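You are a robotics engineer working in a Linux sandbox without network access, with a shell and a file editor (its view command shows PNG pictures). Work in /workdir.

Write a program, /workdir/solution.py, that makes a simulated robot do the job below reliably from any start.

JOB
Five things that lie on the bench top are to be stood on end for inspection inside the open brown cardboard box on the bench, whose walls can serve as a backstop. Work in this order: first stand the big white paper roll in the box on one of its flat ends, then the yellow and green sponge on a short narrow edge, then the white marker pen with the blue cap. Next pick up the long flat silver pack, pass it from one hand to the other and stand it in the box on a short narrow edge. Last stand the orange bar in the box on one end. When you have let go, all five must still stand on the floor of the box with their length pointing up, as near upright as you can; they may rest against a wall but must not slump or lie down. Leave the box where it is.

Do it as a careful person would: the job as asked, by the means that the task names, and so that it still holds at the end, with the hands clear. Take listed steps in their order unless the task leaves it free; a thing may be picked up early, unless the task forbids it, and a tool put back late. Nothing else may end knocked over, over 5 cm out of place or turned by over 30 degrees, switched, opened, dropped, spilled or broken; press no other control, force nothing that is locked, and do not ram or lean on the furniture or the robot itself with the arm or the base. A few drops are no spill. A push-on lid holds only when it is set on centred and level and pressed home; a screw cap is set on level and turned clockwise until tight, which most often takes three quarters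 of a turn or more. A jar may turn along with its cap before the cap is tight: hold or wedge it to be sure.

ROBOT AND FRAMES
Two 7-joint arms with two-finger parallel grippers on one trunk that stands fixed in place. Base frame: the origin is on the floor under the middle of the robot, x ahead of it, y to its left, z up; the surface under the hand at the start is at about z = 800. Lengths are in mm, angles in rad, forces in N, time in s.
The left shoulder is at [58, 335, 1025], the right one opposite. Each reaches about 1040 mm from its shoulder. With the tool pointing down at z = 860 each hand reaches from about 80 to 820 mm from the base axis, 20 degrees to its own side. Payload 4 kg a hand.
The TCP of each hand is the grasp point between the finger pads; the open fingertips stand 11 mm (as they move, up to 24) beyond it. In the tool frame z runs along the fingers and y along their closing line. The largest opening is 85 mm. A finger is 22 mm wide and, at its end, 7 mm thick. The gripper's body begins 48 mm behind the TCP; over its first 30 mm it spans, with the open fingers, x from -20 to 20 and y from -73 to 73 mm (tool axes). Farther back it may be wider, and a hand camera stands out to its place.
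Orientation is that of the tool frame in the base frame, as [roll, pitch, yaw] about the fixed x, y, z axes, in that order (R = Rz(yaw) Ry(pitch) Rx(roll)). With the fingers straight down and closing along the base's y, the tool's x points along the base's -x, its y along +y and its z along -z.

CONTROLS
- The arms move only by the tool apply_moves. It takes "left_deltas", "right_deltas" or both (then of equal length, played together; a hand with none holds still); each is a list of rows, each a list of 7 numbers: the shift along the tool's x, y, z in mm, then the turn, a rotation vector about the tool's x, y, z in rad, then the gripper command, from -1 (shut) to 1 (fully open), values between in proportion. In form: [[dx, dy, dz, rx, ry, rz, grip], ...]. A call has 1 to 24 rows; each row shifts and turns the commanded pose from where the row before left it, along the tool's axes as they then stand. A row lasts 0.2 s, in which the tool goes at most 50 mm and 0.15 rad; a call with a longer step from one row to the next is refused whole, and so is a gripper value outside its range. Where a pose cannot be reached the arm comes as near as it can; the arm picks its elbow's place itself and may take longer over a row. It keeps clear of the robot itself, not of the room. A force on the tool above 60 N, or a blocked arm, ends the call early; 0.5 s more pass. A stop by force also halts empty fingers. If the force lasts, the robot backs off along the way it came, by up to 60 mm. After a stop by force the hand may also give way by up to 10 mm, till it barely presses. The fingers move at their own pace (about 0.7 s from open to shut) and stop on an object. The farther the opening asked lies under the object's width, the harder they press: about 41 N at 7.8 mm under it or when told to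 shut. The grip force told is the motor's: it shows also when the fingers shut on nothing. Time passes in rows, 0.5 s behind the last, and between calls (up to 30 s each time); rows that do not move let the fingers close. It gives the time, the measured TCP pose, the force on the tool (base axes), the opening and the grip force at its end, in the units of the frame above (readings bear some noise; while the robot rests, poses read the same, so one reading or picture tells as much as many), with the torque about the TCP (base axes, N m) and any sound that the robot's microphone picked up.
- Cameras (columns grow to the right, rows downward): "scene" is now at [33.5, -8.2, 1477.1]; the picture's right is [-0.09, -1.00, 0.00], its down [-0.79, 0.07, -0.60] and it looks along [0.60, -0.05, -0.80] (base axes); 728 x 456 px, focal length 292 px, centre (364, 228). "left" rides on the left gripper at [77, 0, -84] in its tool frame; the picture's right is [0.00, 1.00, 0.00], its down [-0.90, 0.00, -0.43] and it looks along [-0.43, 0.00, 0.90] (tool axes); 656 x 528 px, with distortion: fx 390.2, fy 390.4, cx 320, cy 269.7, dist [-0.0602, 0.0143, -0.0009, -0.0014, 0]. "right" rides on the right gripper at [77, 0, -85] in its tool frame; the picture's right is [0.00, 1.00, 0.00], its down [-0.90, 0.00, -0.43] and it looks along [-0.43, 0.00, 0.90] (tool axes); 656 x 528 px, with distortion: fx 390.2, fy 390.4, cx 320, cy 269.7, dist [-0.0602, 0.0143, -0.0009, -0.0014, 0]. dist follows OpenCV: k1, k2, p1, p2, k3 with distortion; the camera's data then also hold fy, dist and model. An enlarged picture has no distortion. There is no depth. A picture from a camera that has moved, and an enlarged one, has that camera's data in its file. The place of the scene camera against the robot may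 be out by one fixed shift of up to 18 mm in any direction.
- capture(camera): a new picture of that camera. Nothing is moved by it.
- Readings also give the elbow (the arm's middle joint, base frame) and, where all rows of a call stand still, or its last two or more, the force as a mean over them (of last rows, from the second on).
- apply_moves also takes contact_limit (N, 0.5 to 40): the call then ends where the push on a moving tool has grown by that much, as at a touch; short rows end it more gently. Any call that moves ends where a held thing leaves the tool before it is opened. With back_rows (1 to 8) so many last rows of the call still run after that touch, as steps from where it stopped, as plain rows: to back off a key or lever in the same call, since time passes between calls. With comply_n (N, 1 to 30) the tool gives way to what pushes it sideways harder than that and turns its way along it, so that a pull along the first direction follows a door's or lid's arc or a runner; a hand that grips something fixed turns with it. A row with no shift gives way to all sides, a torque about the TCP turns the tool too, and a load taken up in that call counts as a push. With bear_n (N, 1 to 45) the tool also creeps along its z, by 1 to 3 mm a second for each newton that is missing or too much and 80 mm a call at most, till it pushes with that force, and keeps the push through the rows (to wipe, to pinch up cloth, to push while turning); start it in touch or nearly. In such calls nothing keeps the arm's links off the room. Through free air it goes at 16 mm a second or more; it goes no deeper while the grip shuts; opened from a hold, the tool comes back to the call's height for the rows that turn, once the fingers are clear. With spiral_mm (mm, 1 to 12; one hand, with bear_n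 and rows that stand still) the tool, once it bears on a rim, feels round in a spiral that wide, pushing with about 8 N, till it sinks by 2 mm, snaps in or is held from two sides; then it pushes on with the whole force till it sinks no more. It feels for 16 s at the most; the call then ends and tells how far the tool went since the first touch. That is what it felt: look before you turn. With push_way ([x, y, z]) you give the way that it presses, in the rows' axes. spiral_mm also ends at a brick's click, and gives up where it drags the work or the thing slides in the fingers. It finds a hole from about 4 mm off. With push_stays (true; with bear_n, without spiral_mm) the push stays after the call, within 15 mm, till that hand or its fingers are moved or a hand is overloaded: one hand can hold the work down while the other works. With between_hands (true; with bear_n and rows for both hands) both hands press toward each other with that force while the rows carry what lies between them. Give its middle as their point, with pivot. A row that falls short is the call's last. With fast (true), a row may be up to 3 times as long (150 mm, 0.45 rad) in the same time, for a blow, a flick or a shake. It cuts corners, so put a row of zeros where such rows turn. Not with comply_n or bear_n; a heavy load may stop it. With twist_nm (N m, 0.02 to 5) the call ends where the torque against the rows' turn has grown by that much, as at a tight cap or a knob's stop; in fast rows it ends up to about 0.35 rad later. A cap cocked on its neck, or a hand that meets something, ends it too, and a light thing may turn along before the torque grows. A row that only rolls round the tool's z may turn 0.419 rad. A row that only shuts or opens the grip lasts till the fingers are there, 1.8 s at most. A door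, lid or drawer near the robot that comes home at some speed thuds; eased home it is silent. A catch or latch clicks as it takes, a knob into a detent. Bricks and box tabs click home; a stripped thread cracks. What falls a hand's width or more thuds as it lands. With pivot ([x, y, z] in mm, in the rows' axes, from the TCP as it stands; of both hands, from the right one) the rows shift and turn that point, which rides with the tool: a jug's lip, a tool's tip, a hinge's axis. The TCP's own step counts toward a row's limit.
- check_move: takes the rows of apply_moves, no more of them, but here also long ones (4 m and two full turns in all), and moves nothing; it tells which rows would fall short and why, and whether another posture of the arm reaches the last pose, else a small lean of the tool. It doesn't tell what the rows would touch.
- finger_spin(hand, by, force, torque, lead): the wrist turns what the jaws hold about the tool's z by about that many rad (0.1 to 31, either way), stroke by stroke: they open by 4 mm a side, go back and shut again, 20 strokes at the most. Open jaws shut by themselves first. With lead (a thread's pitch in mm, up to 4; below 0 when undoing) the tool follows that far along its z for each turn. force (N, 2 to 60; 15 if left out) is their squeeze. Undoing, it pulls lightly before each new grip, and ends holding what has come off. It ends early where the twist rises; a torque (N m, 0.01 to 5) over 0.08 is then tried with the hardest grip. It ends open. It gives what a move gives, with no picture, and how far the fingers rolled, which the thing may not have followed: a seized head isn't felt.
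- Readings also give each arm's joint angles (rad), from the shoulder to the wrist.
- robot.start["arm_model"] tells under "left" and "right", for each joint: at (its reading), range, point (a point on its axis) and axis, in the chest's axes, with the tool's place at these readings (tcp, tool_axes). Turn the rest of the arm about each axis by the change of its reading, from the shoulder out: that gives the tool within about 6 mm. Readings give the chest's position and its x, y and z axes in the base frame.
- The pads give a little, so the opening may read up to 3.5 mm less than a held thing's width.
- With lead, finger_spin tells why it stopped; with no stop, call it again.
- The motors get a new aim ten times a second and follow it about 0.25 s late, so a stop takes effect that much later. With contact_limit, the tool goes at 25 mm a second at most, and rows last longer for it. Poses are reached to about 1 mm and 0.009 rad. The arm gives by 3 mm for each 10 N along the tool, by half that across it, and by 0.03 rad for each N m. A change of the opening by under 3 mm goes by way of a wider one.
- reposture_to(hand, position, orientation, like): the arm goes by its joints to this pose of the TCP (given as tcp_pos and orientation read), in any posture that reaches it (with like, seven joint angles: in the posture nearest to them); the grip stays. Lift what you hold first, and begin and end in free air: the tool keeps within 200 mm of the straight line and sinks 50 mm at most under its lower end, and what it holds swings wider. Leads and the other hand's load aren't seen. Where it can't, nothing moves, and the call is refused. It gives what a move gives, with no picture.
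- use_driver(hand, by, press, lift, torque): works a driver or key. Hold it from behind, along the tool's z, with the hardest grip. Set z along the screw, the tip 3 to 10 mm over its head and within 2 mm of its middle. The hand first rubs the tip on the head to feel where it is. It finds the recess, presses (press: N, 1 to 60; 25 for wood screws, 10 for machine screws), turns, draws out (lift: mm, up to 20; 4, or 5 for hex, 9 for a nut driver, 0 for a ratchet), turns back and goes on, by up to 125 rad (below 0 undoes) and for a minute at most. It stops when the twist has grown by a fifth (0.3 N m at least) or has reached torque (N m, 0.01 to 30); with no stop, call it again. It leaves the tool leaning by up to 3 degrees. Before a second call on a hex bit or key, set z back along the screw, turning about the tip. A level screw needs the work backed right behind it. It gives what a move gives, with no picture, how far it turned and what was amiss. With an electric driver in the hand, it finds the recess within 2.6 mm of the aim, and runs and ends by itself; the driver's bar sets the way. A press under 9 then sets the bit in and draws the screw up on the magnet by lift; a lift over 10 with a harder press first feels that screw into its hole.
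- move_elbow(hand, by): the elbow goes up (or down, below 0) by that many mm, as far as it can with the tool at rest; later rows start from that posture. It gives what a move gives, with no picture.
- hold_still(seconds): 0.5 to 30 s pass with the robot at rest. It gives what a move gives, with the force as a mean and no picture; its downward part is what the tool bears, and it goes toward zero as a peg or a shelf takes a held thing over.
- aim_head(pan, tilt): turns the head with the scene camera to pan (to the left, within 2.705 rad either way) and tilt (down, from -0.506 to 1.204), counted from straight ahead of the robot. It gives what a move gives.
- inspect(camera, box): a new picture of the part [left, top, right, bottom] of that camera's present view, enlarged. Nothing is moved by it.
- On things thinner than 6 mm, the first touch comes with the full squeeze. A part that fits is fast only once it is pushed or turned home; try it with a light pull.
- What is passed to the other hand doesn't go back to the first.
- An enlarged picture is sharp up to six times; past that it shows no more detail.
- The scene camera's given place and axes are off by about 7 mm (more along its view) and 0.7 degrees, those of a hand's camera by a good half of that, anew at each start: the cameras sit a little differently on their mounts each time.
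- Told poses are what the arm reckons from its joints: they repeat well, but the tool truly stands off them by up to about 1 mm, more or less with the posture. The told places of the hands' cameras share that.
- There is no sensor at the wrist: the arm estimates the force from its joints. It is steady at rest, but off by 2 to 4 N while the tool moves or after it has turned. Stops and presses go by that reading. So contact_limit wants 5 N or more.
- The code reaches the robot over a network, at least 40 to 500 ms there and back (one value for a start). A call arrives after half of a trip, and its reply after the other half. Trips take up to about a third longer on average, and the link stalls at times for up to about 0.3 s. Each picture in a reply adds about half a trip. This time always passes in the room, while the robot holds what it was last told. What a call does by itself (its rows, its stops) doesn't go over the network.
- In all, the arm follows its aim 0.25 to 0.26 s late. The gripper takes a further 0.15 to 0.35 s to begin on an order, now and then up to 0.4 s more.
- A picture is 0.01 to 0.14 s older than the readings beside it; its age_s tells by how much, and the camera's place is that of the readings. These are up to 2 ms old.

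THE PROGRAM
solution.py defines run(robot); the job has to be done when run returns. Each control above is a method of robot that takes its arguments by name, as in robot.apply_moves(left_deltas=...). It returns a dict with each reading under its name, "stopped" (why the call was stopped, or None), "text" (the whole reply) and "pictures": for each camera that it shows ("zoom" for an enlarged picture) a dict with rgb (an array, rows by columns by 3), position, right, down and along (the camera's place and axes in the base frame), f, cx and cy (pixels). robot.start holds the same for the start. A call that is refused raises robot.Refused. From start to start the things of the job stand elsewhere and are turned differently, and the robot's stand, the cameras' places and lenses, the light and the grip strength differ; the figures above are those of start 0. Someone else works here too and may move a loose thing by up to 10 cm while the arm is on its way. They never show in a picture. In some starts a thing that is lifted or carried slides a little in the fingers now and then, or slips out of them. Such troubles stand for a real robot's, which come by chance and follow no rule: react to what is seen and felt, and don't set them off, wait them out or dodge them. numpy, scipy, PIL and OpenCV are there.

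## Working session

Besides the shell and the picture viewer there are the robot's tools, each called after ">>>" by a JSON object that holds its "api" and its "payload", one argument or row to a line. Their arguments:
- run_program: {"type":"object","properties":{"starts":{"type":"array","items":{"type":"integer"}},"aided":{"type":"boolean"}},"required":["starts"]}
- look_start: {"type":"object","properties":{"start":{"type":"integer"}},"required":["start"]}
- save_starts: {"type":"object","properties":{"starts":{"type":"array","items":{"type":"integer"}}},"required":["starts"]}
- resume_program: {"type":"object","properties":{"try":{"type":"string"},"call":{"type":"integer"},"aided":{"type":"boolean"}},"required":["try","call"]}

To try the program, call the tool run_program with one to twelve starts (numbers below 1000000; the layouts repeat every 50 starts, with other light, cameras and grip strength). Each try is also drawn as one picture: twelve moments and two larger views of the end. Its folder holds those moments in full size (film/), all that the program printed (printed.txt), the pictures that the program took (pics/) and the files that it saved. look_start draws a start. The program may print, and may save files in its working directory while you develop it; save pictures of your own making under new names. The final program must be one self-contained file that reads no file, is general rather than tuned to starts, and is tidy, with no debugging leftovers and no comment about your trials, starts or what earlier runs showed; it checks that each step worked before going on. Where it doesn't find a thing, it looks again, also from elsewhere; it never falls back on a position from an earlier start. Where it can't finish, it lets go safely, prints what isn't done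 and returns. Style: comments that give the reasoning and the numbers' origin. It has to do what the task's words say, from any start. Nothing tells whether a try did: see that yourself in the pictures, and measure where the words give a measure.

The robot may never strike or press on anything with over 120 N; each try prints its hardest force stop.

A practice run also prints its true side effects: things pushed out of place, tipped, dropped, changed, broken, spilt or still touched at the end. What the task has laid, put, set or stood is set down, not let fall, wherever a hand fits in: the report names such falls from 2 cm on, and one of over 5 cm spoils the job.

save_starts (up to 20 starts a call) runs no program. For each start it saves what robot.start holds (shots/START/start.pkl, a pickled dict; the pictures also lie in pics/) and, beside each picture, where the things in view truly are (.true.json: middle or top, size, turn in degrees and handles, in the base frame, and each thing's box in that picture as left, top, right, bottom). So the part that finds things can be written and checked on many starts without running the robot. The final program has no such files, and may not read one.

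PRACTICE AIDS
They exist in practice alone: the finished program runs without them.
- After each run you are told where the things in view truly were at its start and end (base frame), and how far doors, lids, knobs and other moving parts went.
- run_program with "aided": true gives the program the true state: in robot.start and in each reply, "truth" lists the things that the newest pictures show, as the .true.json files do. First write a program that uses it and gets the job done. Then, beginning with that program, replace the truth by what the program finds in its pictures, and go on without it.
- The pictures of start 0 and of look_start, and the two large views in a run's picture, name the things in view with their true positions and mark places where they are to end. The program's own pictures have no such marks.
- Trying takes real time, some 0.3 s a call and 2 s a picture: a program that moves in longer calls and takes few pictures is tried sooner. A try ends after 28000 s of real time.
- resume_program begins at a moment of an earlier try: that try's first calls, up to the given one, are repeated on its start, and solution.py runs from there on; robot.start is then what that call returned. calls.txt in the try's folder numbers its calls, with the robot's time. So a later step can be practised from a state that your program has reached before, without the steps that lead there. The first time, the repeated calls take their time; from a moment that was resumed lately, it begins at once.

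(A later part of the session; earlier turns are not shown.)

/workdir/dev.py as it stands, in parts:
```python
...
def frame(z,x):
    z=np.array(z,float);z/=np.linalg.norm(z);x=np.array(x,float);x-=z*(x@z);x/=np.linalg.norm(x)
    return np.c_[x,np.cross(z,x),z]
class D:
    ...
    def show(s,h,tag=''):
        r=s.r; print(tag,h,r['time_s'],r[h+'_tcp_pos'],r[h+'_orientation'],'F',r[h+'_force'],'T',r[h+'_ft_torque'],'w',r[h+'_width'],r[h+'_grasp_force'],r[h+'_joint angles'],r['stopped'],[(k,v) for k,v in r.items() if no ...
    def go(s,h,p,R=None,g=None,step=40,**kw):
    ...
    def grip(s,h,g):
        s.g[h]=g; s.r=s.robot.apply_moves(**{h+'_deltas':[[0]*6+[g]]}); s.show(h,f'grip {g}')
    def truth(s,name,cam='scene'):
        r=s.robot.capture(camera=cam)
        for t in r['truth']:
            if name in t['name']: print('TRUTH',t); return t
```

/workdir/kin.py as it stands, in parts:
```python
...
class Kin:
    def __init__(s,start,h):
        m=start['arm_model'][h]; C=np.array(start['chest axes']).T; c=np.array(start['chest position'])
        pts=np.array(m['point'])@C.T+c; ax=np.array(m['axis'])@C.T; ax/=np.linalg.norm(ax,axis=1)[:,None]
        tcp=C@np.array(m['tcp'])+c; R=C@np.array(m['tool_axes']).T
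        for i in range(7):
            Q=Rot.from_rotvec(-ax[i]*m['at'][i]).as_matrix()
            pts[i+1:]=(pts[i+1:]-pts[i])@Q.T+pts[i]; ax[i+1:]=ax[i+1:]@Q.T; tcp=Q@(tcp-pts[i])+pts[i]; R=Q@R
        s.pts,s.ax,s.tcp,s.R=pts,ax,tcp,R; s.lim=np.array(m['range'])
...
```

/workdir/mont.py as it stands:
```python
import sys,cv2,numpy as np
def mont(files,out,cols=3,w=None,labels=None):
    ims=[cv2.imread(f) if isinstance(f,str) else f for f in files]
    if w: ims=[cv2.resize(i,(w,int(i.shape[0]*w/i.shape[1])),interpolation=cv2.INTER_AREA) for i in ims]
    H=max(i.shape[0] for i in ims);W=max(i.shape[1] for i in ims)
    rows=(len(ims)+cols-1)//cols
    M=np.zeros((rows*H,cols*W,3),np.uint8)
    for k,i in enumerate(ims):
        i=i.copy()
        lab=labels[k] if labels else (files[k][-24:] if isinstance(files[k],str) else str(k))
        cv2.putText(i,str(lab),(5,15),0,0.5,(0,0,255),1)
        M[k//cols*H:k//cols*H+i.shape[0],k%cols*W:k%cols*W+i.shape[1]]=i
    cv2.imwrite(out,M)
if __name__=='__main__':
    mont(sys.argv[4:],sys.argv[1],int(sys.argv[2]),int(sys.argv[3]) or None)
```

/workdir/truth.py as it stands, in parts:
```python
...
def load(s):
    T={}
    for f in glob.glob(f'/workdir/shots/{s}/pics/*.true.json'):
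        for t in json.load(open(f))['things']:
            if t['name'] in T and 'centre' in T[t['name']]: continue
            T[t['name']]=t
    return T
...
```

```bash
mkdir -p /workdir/src; cd /workdir; cat > src/a_head.py <<'E'
"""Stand five things on end in an open carton with a two-armed robot.

The plan in short:

* A thing that lies flat is gripped with the hand leaning along its length.  Turned upright,
  it then hangs from a hand that slants over the carton's near wall.  The slant is also what
  lets the arm reach the far side of the carton.
* Roll, sponge and pen have flat ends and stand free.  Pack and bar end in thin crimped seams,
  so they are leant against a wall by a few degrees.
* The five places are chosen together, so that no later hand sweeps an earlier thing.
* A thing that the placing hand cannot grip as it lies is first laid down where it can.  The
  pack goes from hand to hand in the air.

Lengths are in mm and angles in rad.  Poses are 4 x 4 matrices in the base frame.
"""
import itertools
from collections import namedtuple
from dataclasses import dataclass, field

import cv2
import numpy as np
from scipy.optimize import least_squares
from scipy.spatial.transform import Rotation

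HANDS = ("left", "right")
OTHER = {"left": "right", "right": "left"}
X, Y, Z = np.eye(3)
DEG = np.pi / 180

# The bench height is given with the job; the carton's sizes are measured.
BENCH_Z = 800.0
BOX_OUTER = np.array([180.0, 135.0])  # half length and half width
BOX_WALL = 4.0
BOX_INNER = BOX_OUTER - BOX_WALL
FLOOR_Z = BENCH_Z + BOX_WALL
RIM_Z = BENCH_Z + 170.0


class Setback(Exception):
    """A step did not work.  The thing in question is looked for again and tried anew."""


# ------------------------------------------------------------------------------------------
# Poses
# ------------------------------------------------------------------------------------------

def pose(position=(0, 0, 0), axes=np.eye(3)):
    """One pose or a stack of poses, from positions and rotation matrices."""
    position, axes = np.asarray(position, float), np.asarray(axes, float)
    result = np.zeros(np.broadcast_shapes(position.shape[:-1], axes.shape[:-2]) + (4, 4))
    result[..., :3, :3], result[..., :3, 3], result[..., 3, 3] = axes, position, 1
    return result


def turn(axis, angle):
    """Rotation matrices about a unit axis (Rodrigues' formula), one for each angle."""
    cross = np.cross(np.eye(3), axis)
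    angle = np.asarray(angle, float)[..., None, None]
    return np.eye(3) + np.sin(angle) * cross + (1 - np.cos(angle)) * (cross @ cross)


def inverse(frame):
    back = np.swapaxes(frame[..., :3, :3], -1, -2)
    return pose(-(back @ frame[..., :3, 3:])[..., 0], back)


def carry(frame, points):
    """Points given in a frame, expressed in that frame's parent."""
    return points @ np.swapaxes(frame[..., :3, :3], -1, -2) + frame[..., None, :3, 3]


def shifted(frame, offset):
    """The pose moved by an offset along the base axes."""
    return pose(frame[..., :3, 3] + offset, frame[..., :3, :3])


def backed(tool, distance):
    """The tool's pose drawn back along its fingers."""
    return shifted(tool, -distance * tool[..., :3, 2])


def difference(first, second):
    """Distance and angle between two poses."""
    angle = Rotation.from_matrix(first[:3, :3].T @ second[:3, :3]).magnitude()
    return np.linalg.norm(first[:3, 3] - second[:3, 3]), angle


def between(first, second, step, angle_step):
    """Evenly spaced poses on the straight way from the first pose (left out) to the second."""
    distance, angle = difference(first, second)
    count = int(max(distance / step, angle / angle_step)) + 1
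    share = np.arange(1, count + 1)[:, None] / count
    swing = Rotation.from_matrix(first[:3, :3].T @ second[:3, :3]).as_rotvec()
    return pose(first[:3, 3] + share * (second[:3, 3] - first[:3, 3]),
                first[:3, :3] @ Rotation.from_rotvec(share * swing).as_matrix())


def unit(vectors):
    return vectors / np.maximum(np.linalg.norm(vectors, axis=-1, keepdims=True), 1e-9)


def wrapped(angle):
    return (angle + np.pi) % (2 * np.pi) - np.pi


def grid(*ranges):
    """All combinations of the values in the ranges, one to a row."""
    return np.stack(np.meshgrid(*ranges, indexing="ij"), -1).reshape(-1, len(ranges)).astype(float)


E
cat > src/b_arm.py <<'E'
# ------------------------------------------------------------------------------------------
# The arms: kinematics and outline
# ------------------------------------------------------------------------------------------

FULL_OPENING = 85.0
JOINT_MARGIN = 0.12  # nearer to a joint's end the robot swings its elbow to get away from it
MAX_STRETCH = 729.0  # shoulder to wrist; the straight arm measures 735 and cannot be steered


def fingertip_reach(opening):
    """How far the fingertips stand beyond the TCP.

    The fingers swing on 57 mm links; the other numbers fit the given 11 mm (open) and 24 mm.
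    """
    return np.sqrt(57.15 ** 2 - (opening / 2 - 5.8) ** 2) - 32.8


def finger_balls(opening):
    """Points (x, y, z, radius 0) on the edges of both fingers, in the tool frame."""
    side = opening / 2 + np.array([0, 13])  # pad and finger are 13 mm thick together
    points = grid([-11, 11], np.r_[side, -side], fingertip_reach(opening) - np.array([0, 13, 26, 38]))
    return np.c_[points, np.zeros(len(points))]


def hand_balls(opening):
    """Balls (x, y, z, radius) that cover the hand behind its fingers, measured from pictures."""
    half, tip = opening / 2, fingertip_reach(opening)
    crank = (55 + opening / 9, -67 - opening * 0.3)
    balls = []
    for side, share in itertools.product((-1, 1), (0, 1 / 3, 2 / 3, 1)):
        y, z = (1 - share) * np.array([half + 22, tip - 48]) + share * np.array(crank)
        balls += [(x, side * y, z, 10) for x in (-5, 5)]  # outer links
        y, z = (1 - share) * np.array([half + 7, tip - 42]) + share * np.array([13, -77])
        balls += [(x, side * y, z, 8) for x in (-13, 13)]  # inner links
    balls += [(0, y, z, 17) for y, z in ((0, -64), (-24, -86), (24, -86))]  # palm
    balls += [(0, 0, z, 40) for z in range(-135, -250, -16)]  # flange and wrist tube
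    balls += [(x, y, -112, 10) for x, y in 29 * turn(Z, np.arange(8) * 45 * DEG)[:, :2, 0]]
    balls += [(-45, y, z, 10) for y in (-16, 0, 16) for z in (-91, -102, -113)]  # block below
    balls += [(79, 0, -99, 22), (52, 0, -118, 10)]  # camera and its stalk
    balls += [(x, y, -152, 17) for x in (45, 62) for y in (-34, -11, 11, 34)]  # white housing
    return np.array(balls, float)


# A rough cover of the open hand, for keeping the arms apart and away from the robot's body.
ROUGH_HAND = np.array([(0, -38, -10, 30), (0, 38, -10, 30), (0, -42, -65, 38), (0, 42, -65, 38),
                       (-10, 0, -115, 52), (75, 0, -102, 28), (40, 0, -152, 58), (0, 0, -205, 45)], float)


class Arm:
    """One arm, built from the model that the robot reports."""

    def __init__(self, start, hand):
        model = start["arm_model"][hand]
        chest = pose(start["chest position"], np.transpose(start["chest axes"]))
        points = carry(chest, np.array(model["point"]))
        axes = unit(np.array(model["axis"]) @ chest[:3, :3].T)
        tool = chest @ pose(model["tcp"], np.transpose(model["tool_axes"]))
        for i, reading in enumerate(model["at"]):  # turn every joint back to zero
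            back = turn(axes[i], -reading)
            undo = pose(points[i] - back @ points[i], back)
            points[i + 1:], axes[i + 1:] = carry(undo, points[i + 1:]), axes[i + 1:] @ back.T
            tool = undo @ tool
        self.points, self.axes, self.tool_at_zero = points, axes, tool
        self.low, self.high = np.transpose(model["range"]) + [[JOINT_MARGIN], [-JOINT_MARGIN]]
        self.signs = np.sign(axes.sum(1))  # at zero each axis is along or against y or z
        self.shoulder = np.array([*points[0, :2], points[1, 2]])
        self.upper, self.fore, self.last = np.diff([*points[[1, 3, 5], 2], tool[2, 3]])

    def chain(self, joints):
        """The tool's pose, and a point on and the direction of each joint's axis."""
        joints = np.asarray(joints, float)
        link = pose(np.zeros(joints.shape[:-1] + (3,)))
        points, axes = [], []
        for i, (point, axis) in enumerate(zip(self.points, self.axes)):
            points.append(link[..., :3, :3] @ point + link[..., :3, 3])
            axes.append(link[..., :3, :3] @ axis)
            swing = turn(axis, joints[..., i])
            link = link @ pose(point - swing @ point, swing)
        return link @ self.tool_at_zero, np.stack(points, -2), np.stack(axes, -2)

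    def tool(self, joints):
        return self.chain(joints)[0]

    def outline(self, joints):
        """The tool's pose, and the centres and radii of balls that cover the arm's links."""
        tool, points, _ = self.chain(joints)
        shoulder, elbow, wrist = (points[..., i:i + 1, :] for i in (1, 3, 5))
        upper = shoulder + np.linspace(0, 1, 7)[:, None] * (elbow - shoulder)
        fore = elbow + np.linspace(0, 1, 7)[1:, None] * (wrist - elbow)
        neck = carry(tool, np.array([[0, 0, -275.0]]))
        radii = np.array([70, 65, 55, 55, 55, 65, 70, 65, 55, 50, 50, 55, 56, 50], float)
        return tool, np.concatenate([upper, fore, neck], -2), radii

    def stretch(self, tool):
        """Distance from the shoulder to the wrist for poses of the tool."""
        return np.linalg.norm(tool[..., :3, 3] - self.last * tool[..., :3, 2] - self.shoulder, axis=-1)

    def postures(self, tools, swivels):
        """Joint angles for poses of the tool, and which of them are within range.

        There are two postures (wrist bent either way) for each swivel of the elbow from its
        highest place.  The closed form leaves out the links' 6 mm offsets; `settle` adds them.
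        """
        reach = (tools[:, :3, 3] - self.last * tools[:, :3, 2] - self.shoulder)[:, None]
        stretch = np.linalg.norm(reach, axis=-1, keepdims=True)
        along = reach / stretch
        side = unit(np.cross(Z, along))
        swivels = np.asarray(swivels, float)[:, None]
        outward = np.cos(swivels) * np.cross(along, side) + np.sin(swivels) * side
        rise = np.arccos(np.clip((self.upper ** 2 + stretch ** 2 - self.fore ** 2)
                                 / (2 * self.upper * stretch), -1, 1))
        bend = np.arccos(np.clip((stretch[..., 0] ** 2 - self.upper ** 2 - self.fore ** 2)
                                 / (2 * self.upper * self.fore), -1, 1))
        upper_z = np.cos(rise) * along + np.sin(rise) * outward
        hinge = np.cross(outward, along)
        upper = np.stack([np.cross(hinge, upper_z), hinge, upper_z], -1)
        wrist = (np.swapaxes(upper @ turn(Y, bend), -1, -2)
                 @ tools[:, None, :3, :3] @ self.tool_at_zero[:3, :3].T)
        first, second = self._ball_joint(upper)
        prefer_first = abs(first[..., ::2]).sum(-1) <= abs(second[..., ::2]).sum(-1)
        shoulder = np.where(prefer_first[..., None], first, second)
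        bend = np.broadcast_to(bend[..., None], shoulder.shape[:-1] + (1,))
        joints = self.signs * np.concatenate(
            [np.concatenate([shoulder, bend, angles], -1) for angles in self._ball_joint(wrist)], 1)
        return joints, self.in_range(joints) & (stretch[..., 0] < MAX_STRETCH)

    @staticmethod
    def _ball_joint(rotation):
        """The two sets of z-y-z angles that give a rotation."""
        angles = np.stack([np.arctan2(rotation[..., 1, 2], rotation[..., 0, 2]),
                           np.arccos(np.clip(rotation[..., 2, 2], -1, 1)),
                           np.arctan2(rotation[..., 2, 1], -rotation[..., 2, 0])], -1)
        return angles, wrapped(angles * [1, -1, 1] + [np.pi, 0, np.pi])

    def in_range(self, joints):
        return ((joints >= self.low) & (joints <= self.high)).all(-1)

    def settle(self, joints, goal, rounds=4):
        """Reach a nearby pose with the least change of the joints, as the robot's rows do."""
        for _ in range(rounds):
            tool, points, axes = self.chain(joints)
            # Turns count as arcs of 300 mm radius, so that both kinds of error weigh alike.
            jacobian = np.concatenate([np.cross(axes, tool[..., None, :3, 3] - points), 300 * axes], -1)
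            twist = np.cross(tool[..., :3, :3], goal[..., :3, :3], axis=-2).sum(-1) / 2
            error = np.concatenate([goal[..., :3, 3] - tool[..., :3, 3], 300 * twist], -1)
            weights = np.linalg.solve(np.swapaxes(jacobian, -1, -2) @ jacobian + 25 * np.eye(6),
                                      error[..., None])
            joints = joints + np.clip((jacobian @ weights)[..., 0], -0.3, 0.3)
        return joints

    def follow(self, joints, goals):
        """The postures along straight moves through the goals, and whether they can be held."""
        path, fine = [joints], self.in_range(joints)
        previous = self.tool(np.reshape(joints, (-1, 7))[0])
        for goal in goals:
            for step in between(previous, goal, 20, 0.1):
                joints = self.settle(joints, step, rounds=2)
                miss = np.linalg.norm(self.tool(joints)[..., :3, 3] - step[:3, 3], axis=-1)
                fine = fine & self.in_range(joints) & (miss < 1.5)
                path.append(joints)
            previous = goal
        return np.stack(path, -2), fine


E
cat src/a_head.py src/b_arm.py > lib0.py
cat > solution.py <<'E'
import sys; sys.path.insert(0,'/workdir')
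from dev import D,frame
import dev
from lib0 import *
def run(robot):
    d=D(robot); A={h:Arm(robot.start,h) for h in HANDS}
    def rep(h,T):
        q,ok=A[h].postures(T[None],np.linspace(-.6,.6,7)); q=q[0][ok[0]]
        q0=np.array(d.r[h+'_joint angles'])
        el=A[h].chain(q)[1][:,3]
        q=q[np.argmin(abs(q-q0).max(1)+(el[:,1]>400)*5+abs(q[:,2]))]; q=A[h].settle(q,T)
        print(q,difference(A[h].tool(q),T))
        n=int(abs(q-q0).max()/0.8)+1
        for i in range(1,n+1):
            qq=q0+(q-q0)*i/n; t=A[h].tool(qq)
            d.r=robot.reposture_to(hand=h,position=list(t[:3,3]),orientation=list(Rotation.from_matrix(t[:3,:3]).as_euler('xyz')),like=list(qq))
        d.show(h)
    def go(h,T,**k): d.go(h,T[:3,3],T[:3,:3],**k)
    def test(name,c,yaw,dims,th,hh,spot,tilt=0):
        h='left'; a=turn(Z,yaw*DEG)@X
        O=pose([*c,800+dims[0]/2],np.c_[Z,np.cross(a,Z),a])
        s,co=np.sin(th*DEG),np.cos(th*DEG); R=np.c_[[-co,0,s],Y,[-s,0,-co]]
        e=max(0,19-dims[0]/2)
        G=backed(pose([e,0,hh],R),fingertip_reach(dims[1])-12)
        T=O@G
        d.grip(h,min(1,(dims[1]+30)/42.5-1))
        rep(h,shifted(T,Z*130)); go(h,shifted(T,Z*30)); go(h,T,step=10); d.grip(h,-1)
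        robot.capture(camera=h)
        go(h,shifted(T,Z*130))
        P=pose([*spot,800+dims[2]/2],turn(Z,150*DEG)@turn(Y,tilt*DEG))@G
        rep(h,shifted(P,Z*100)); robot.capture(camera=h); go(h,shifted(P,Z*8)); go(h,shifted(P,-Z*10),step=2,contact_limit=5)
        print('expected z',P[2,3]); d.truth(name)
        d.grip(h,min(1,(dims[1]+14)/42.5-1)); robot.hold_still(seconds=2); d.truth(name)
        go(h,backed(P,80)); go(h,shifted(backed(P,80),Z*120)); d.truth(name)
    for h in ['right']:
        q=np.array([0,-.45,0,2.1,0,1.49,2.4]); t=A[h].tool(q)
        d.r=robot.reposture_to(hand=h,position=list(t[:3,3]),orientation=list(Rotation.from_matrix(t[:3,:3]).as_euler('xyz')),like=list(q)); d.show(h)
    test('marker',(435,226),-84,(18,18,135),50,40,(560,-230))
    test('sponge',(508,215),-82,(32,60,90),50,25,(520,-60))
    test('roll',(521,393),-126,(66,66,80),50,15,(540,150))
E
```

```text
(no output)
```

>>> {"api": "run_program", "payload": {
  "starts": [0],
  "aided": true
}}

```text
start 0: the program ran to its end; ended at 122 s after 67 calls; force stops 0; side effects: none; picture: runs/011_start0/film.png
truly, at the start (base frame, mm): till roll middle [521.0, 393.0, 833.0], turned -126.0 degrees; sponge middle [508.0, 215.0, 816.0]; marker pen middle [435.0, 226.0, 809.0], turned 96.0 degrees; dried fish pack middle [470.0, -150.0, 810.0], turned -90.0 degrees; crisp bar middle [470.0, -350.0, 814.0], turned -90.0 degrees; left carton flap middle [610.0, -31.0, 904.0], turned to 12.0 degrees (shut 0.0, open 270.0); back carton flap middle [751.0, 171.0, 904.0], turned to 11.9 degrees (shut 0.0, open 270.0); top bench drawer middle [590.0, 104.0, 686.0], slid to 0.0 (shut 0.0, open 455.0); stock carton middle [796.0, 28.0, 885.0], turned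 17.0 degrees; front carton flap middle [841.0, -116.0, 904.0], turned to 11.9 degrees (shut 0.0, open 270.0)
truly, at the end (base frame, mm): till roll middle [541.0, 149.0, 840.0], turned -78.0 degrees; stock carton top [796.0, 28.0, 804.0], turned 17.0 degrees; sponge middle [530.0, -66.0, 847.0]; marker pen middle [560.0, -229.0, 867.0], turned -34.0 degrees; dried fish pack middle [470.0, -150.0, 810.0], turned -90.0 degrees; crisp bar middle [470.0, -350.0, 814.0], turned -90.0 degrees; left carton flap middle [616.0, -29.0, 903.0], turned to 6.3 degrees (shut 0.0, open 270.0); back carton flap middle [751.0, 171.0, 904.0], turned to 11.9 degrees (shut 0.0, open 270.0); top bench drawer middle [590.0, 104.0, 686.0], slid to 0.0 (shut 0.0, open 455.0); stock carton middle [796.0, 28.0, 885.0], turned 17.0 degrees
truly, parts that move: left carton flap turns from 0 (shut) to 270 (open) degrees: 12 at the start, 6.3 to 12 on the way, 6.3 at the end; back carton flap turns from 0 (shut) to 270 (open) degrees: 11.9 at the start, 11.9 to 11.9 on the way, 11.9 at the end; top bench drawer slides from 0 (shut) to 455 (open) mm: 0 at the start, 0 to 0 on the way, 0 at the end; front carton flap turns from 0 (shut) to 270 (open) degrees: 11.9 at the start, 11.9 to 11.9 on the way, 11.9 at the end; second bench drawer slides from 0 (shut) to 455 (open) mm: 0 at the start, 0 to 0 on the way, 0 at the end; third bench drawer slides from 0 (shut) to 455 (open) mm: 0 at the start, 0 to 0 on the way, 0 at the end; right carton flap turns from 0 (shut) to 270 (open) degrees: 12 at the start, 12 to 12 on the way, 12 at the end; bars key slides from 0 (shut) to 3 (open) mm: -0 at the start, -0 to -0 on the way, -0 at the end
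0.06] w 85.0 0.0 [0.382, 0.534, 0.079, 2.154, 1.286, 0.651, 0.742] None []
go [510.12 378.02 837.18] left 95.3 [510.8, 377.8, 837.3] [3.14, 0.698, -2.199] F [2.0, -3.8, 4.0] T [0.4, 0.56, 0.29] w 85.0 0.2 [0.401, 0.613, 0.105, 2.171, 1.398, 0.611, 0.592] None []
grip -1 left 97.4 [510.7, 377.9, 837.5] [3.141, 0.698, -2.199] F [1.2, -4.2, 6.9] T [0.42, 0.54, 0.26] w 65.5 40.5 [0.4, 0.613, 0.105, 2.171, 1.398, 0.609, 0.592] None []
go [510.12 378.02 967.18] left 99.3 [509.0, 377.7, 966.3] [3.14, 0.696, -2.199] F [1.4, -2.9, 1.5] T [0.35, 0.4, 0.2] w 65.5 40.3 [0.314, 0.311, -0.012, 2.042, 0.983, 0.833, 1.166] None []
[ 0.21  0.28 -0.    2.32  0.66 -0.39 -0.42] (np.float64(7.436196562902863e-09), 4.384505516757193e-11)
 left 108.5 [536.3, 152.1, 958.6] [-3.141, -0.869, -0.527] F [-0.1, 0.0, -1.6] T [0.04, -0.08, -0.15] w 65.5 40.3 [0.168, 0.286, -0.049, 2.321, 0.656, -0.382, -0.403] None []
go [536.38 152.09 866.51] left 110.3 [536.3, 152.3, 866.0] [-3.138, -0.874, -0.523] F [-0.5, -0.8, -1.0] T [0.13, -0.01, 0.08] w 65.5 40.7 [0.284, 0.583, 0.094, 2.417, 0.401, -0.757, -0.133] None []
go [536.38 152.09 848.51] left 112.3 [537.1, 151.6, 858.3] [-3.138, -0.874, -0.523] F [0.0, 0.3, 0.7] T [0.08, 0.02, 0.04] w 65.5 40.7 [0.298, 0.611, 0.11, 2.417, 0.398, -0.787, -0.133] stopped in row 6 (left hand): the force on the tool changed by as much as was asked; the commanded pose now lies on the row's line, as far along as the tool got []
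expected z 858.5109945243715
TRUTH {'name': 'till roll', 'centre': [541.0, 149.0, 840.0], 'size': [80.0, 66.0, 66.0], 'yaw': 1.0, 'tilt': 90, 'foot_top_z': [800.0, 880.0]}
grip 0.8823529411764706 left 114.1 [537.1, 151.6, 858.3] [-3.138, -0.874, -0.523] F [-0.3, 0.1, 0.7] T [0.09, 0.02, 0.06] w 80.0 0.0 [0.298, 0.611, 0.11, 2.417, 0.4, -0.787, -0.133] None []
TRUTH {'name': 'till roll', 'centre': [541.0, 149.0, 840.0], 'size': [80.0, 66.0, 66.0], 'yaw': -78.0, 'tilt': 90, 'foot_top_z': [800.0, 880.0]}
go [483.3  182.73 909.93] left 120.2 [484.2, 183.7, 910.0] [3.136, -0.869, -0.524] F [-0.3, 0.3, 1.7] T [0.12, 0.18, -0.05] w 80.0 0.1 [-0.614, 0.611, -1.009, 2.525, -0.284, -0.614, 0.761] None []
go [ 483.3   182.73 1029.93] left 121.6 [481.9, 183.1, 1030.2] [-3.14, -0.876, -0.524] F [0.8, -0.8, -0.4] T [0.09, -0.03, 0.01] w 80.0 0.0 [-1.299, 0.262, -1.618, 2.33, -0.559, -0.033, 0.888] None []
TRUTH {'name': 'till roll', 'centre': [541.0, 149.0, 840.0], 'size': [80.0, 66.0, 66.0], 'yaw': -78.0, 'tilt': 90, 'foot_top_z': [800.0, 880.0]}
```

```bash
cd /workdir; R=$(ls -d runs/* | tail -1); grep -E "TRUTH|grip|stopped|expect|^\[" $R/printed.txt | cut -c1-200
```

```text
grip 0.12941176470588234 left 4.4 [482.2, 250.2, 1068.9] [-3.141, 0.0, 3.14] F [0.2, 0.0, -0.3] T [-0.05, -0.01, 0.0] w 48.4 0.1 [-0.367, 0.396, -0.827, 1.422, 0.29, 1.449, 2.686] None []
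[0.71 0.67 0.   1.43 0.45 1.59 0.63] (np.float64(3.242193345047826e-12), 7.84762158949453e-15)
grip -1 left 17.6 [439.7, 177.8, 829.0] [3.14, 0.691, -1.466] F [1.6, -1.8, 1.2] T [0.11, 0.2, 0.24] w 16.8 40.8 [0.705, 0.86, -0.014, 1.539, 0.475, 1.318, 0.49] None []
[ 1.    0.61 -0.    1.48  1.01  0.43 -1.28] (np.float64(7.1809745693536e-10), 4.797186617280061e-12)
go [ 543.21 -220.3   905.38] left 32.2 [543.9, -220.5, 916.2] [3.141, -0.878, -0.523] F [0.7, 0.6, -0.8] T [-0.23, -0.09, -0.11] w 16.8 40.6 [1.285, 0.785, 0.478, 1.599, 1.23, 0.089, -1.745] stopped i
expected z 915.3807952006397
TRUTH {'name': 'marker pen', 'centre': [561.0, -229.0, 868.0], 'size': [135.0, 20.0, 18.0], 'yaw': -160.0, 'tilt': 90, 'foot_top_z': [800.0, 935.0]}
grip -0.24705882352941178 left 33.8 [543.9, -220.3, 916.0] [-3.14, -0.878, -0.525] F [0.8, 0.1, -1.4] T [-0.14, -0.07, -0.02] w 32.4 0.0 [1.285, 0.785, 0.476, 1.599, 1.23, 0.089, -1.745] None []
TRUTH {'name': 'marker pen', 'centre': [560.0, -229.0, 867.0], 'size': [135.0, 20.0, 18.0], 'yaw': -34.0, 'tilt': 90, 'foot_top_z': [800.0, 935.0]}
TRUTH {'name': 'marker pen', 'centre': [560.0, -229.0, 867.0], 'size': [135.0, 20.0, 18.0], 'yaw': -34.0, 'tilt': 90, 'foot_top_z': [800.0, 935.0]}
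grip 1 left 42.0 [489.7, -190.5, 1087.3] [3.136, -0.871, -0.52] F [0.5, -0.3, -0.3] T [0.01, 0.02, 0.1] w 84.6 0.1 [1.079, 0.417, 0.031, 1.555, 0.833, 0.529, -1.129] None []
[0.62 0.8  0.   1.19 0.49 1.66 0.73] (np.float64(5.088041689441581e-12), 1.9484390806073403e-14)
grip -1 left 55.3 [512.3, 185.1, 827.7] [-3.14, 0.698, -1.426] F [0.5, -3.9, 8.4] T [0.27, 0.38, 0.08] w 17.2 36.9 [0.604, 0.967, -0.024, 1.288, 0.508, 1.435, 0.59] None []
[ 0.82  0.39 -0.    2.05 -1.   -0.27  0.79] (np.float64(4.178543490683374e-08), 2.66928083943844e-10)
go [512.78 -55.83 864.48] left 69.7 [512.9, -55.4, 873.6] [-3.141, -0.881, -0.517] F [-0.8, 0.5, 2.6] T [-0.04, -0.02, -0.05] w 16.8 33.9 [0.649, 0.654, -0.243, 2.131, -0.627, -0.614, 0.438] stopped i
expected z 874.4823999236631
TRUTH {'name': 'sponge', 'centre': [530.0, -65.0, 843.0], 'corners': [[559.0, -44.0, 815.0], [532.0, -31.0, 812.0], [501.0, -86.0, 812.0], [527.0, -102.0, 814.0]], 'top_z': 891.0}
grip 0.7411764705882353 left 71.8 [512.9, -54.7, 871.8] [-3.142, -0.871, -0.515] F [-1.0, 0.1, -0.3] T [0.03, -0.06, -0.05] w 74.1 0.2 [0.651, 0.654, -0.237, 2.128, -0.634, -0.6, 0.445] None []
TRUTH {'name': 'sponge', 'centre': [530.0, -66.0, 847.0], 'corners': [[559.0, -46.0, 815.0], [532.0, -31.0, 880.0], [501.0, -86.0, 881.0], [529.0, -101.0, 813.0]], 'top_z': 895.0}
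TRUTH {'name': 'sponge', 'centre': [530.0, -66.0, 847.0], 'corners': [[559.0, -46.0, 815.0], [532.0, -31.0, 880.0], [501.0, -86.0, 881.0], [529.0, -101.0, 813.0]], 'top_z': 895.0}
grip 1 left 80.1 [460.0, -25.6, 1045.4] [3.14, -0.874, -0.525] F [0.9, 0.5, 0.7] T [0.08, 0.2, -0.23] w 85.0 0.0 [0.92, 0.145, 0.049, 2.105, -1.756, -0.262, 1.527] None []
[0.32 0.31 0.   2.04 0.98 0.83 1.17] (np.float64(2.4001927475766822e-11), 1.3626675936767738e-13)
grip -1 left 97.4 [510.7, 377.9, 837.5] [3.141, 0.698, -2.199] F [1.2, -4.2, 6.9] T [0.42, 0.54, 0.26] w 65.5 40.5 [0.4, 0.613, 0.105, 2.171, 1.398, 0.609, 0.592] None []
[ 0.21  0.28 -0.    2.32  0.66 -0.39 -0.42] (np.float64(7.436196562902863e-09), 4.384505516757193e-11)
go [536.38 152.09 848.51] left 112.3 [537.1, 151.6, 858.3] [-3.138, -0.874, -0.523] F [0.0, 0.3, 0.7] T [0.08, 0.02, 0.04] w 65.5 40.7 [0.298, 0.611, 0.11, 2.417, 0.398, -0.787, -0.133] stopped in row
expected z 858.5109945243715
TRUTH {'name': 'till roll', 'centre': [541.0, 149.0, 840.0], 'size': [80.0, 66.0, 66.0], 'yaw': 1.0, 'tilt': 90, 'foot_top_z': [800.0, 880.0]}
grip 0.8823529411764706 left 114.1 [537.1, 151.6, 858.3] [-3.138, -0.874, -0.523] F [-0.3, 0.1, 0.7] T [0.09, 0.02, 0.06] w 80.0 0.0 [0.298, 0.611, 0.11, 2.417, 0.4, -0.787, -0.133] None []
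TRUTH {'name': 'till roll', 'centre': [541.0, 149.0, 840.0], 'size': [80.0, 66.0, 66.0], 'yaw': -78.0, 'tilt': 90, 'foot_top_z': [800.0, 880.0]}
TRUTH {'name': 'till roll', 'centre': [541.0, 149.0, 840.0], 'size': [80.0, 66.0, 66.0], 'yaw': -78.0, 'tilt': 90, 'foot_top_z': [800.0, 880.0]}
```

```bash
cd /workdir; P=runs/011_start0/pics; python3 mont.py v/m.png 3 0 $(ls $P/*left.png | tail -n +2)
```

```text
(no output)
```

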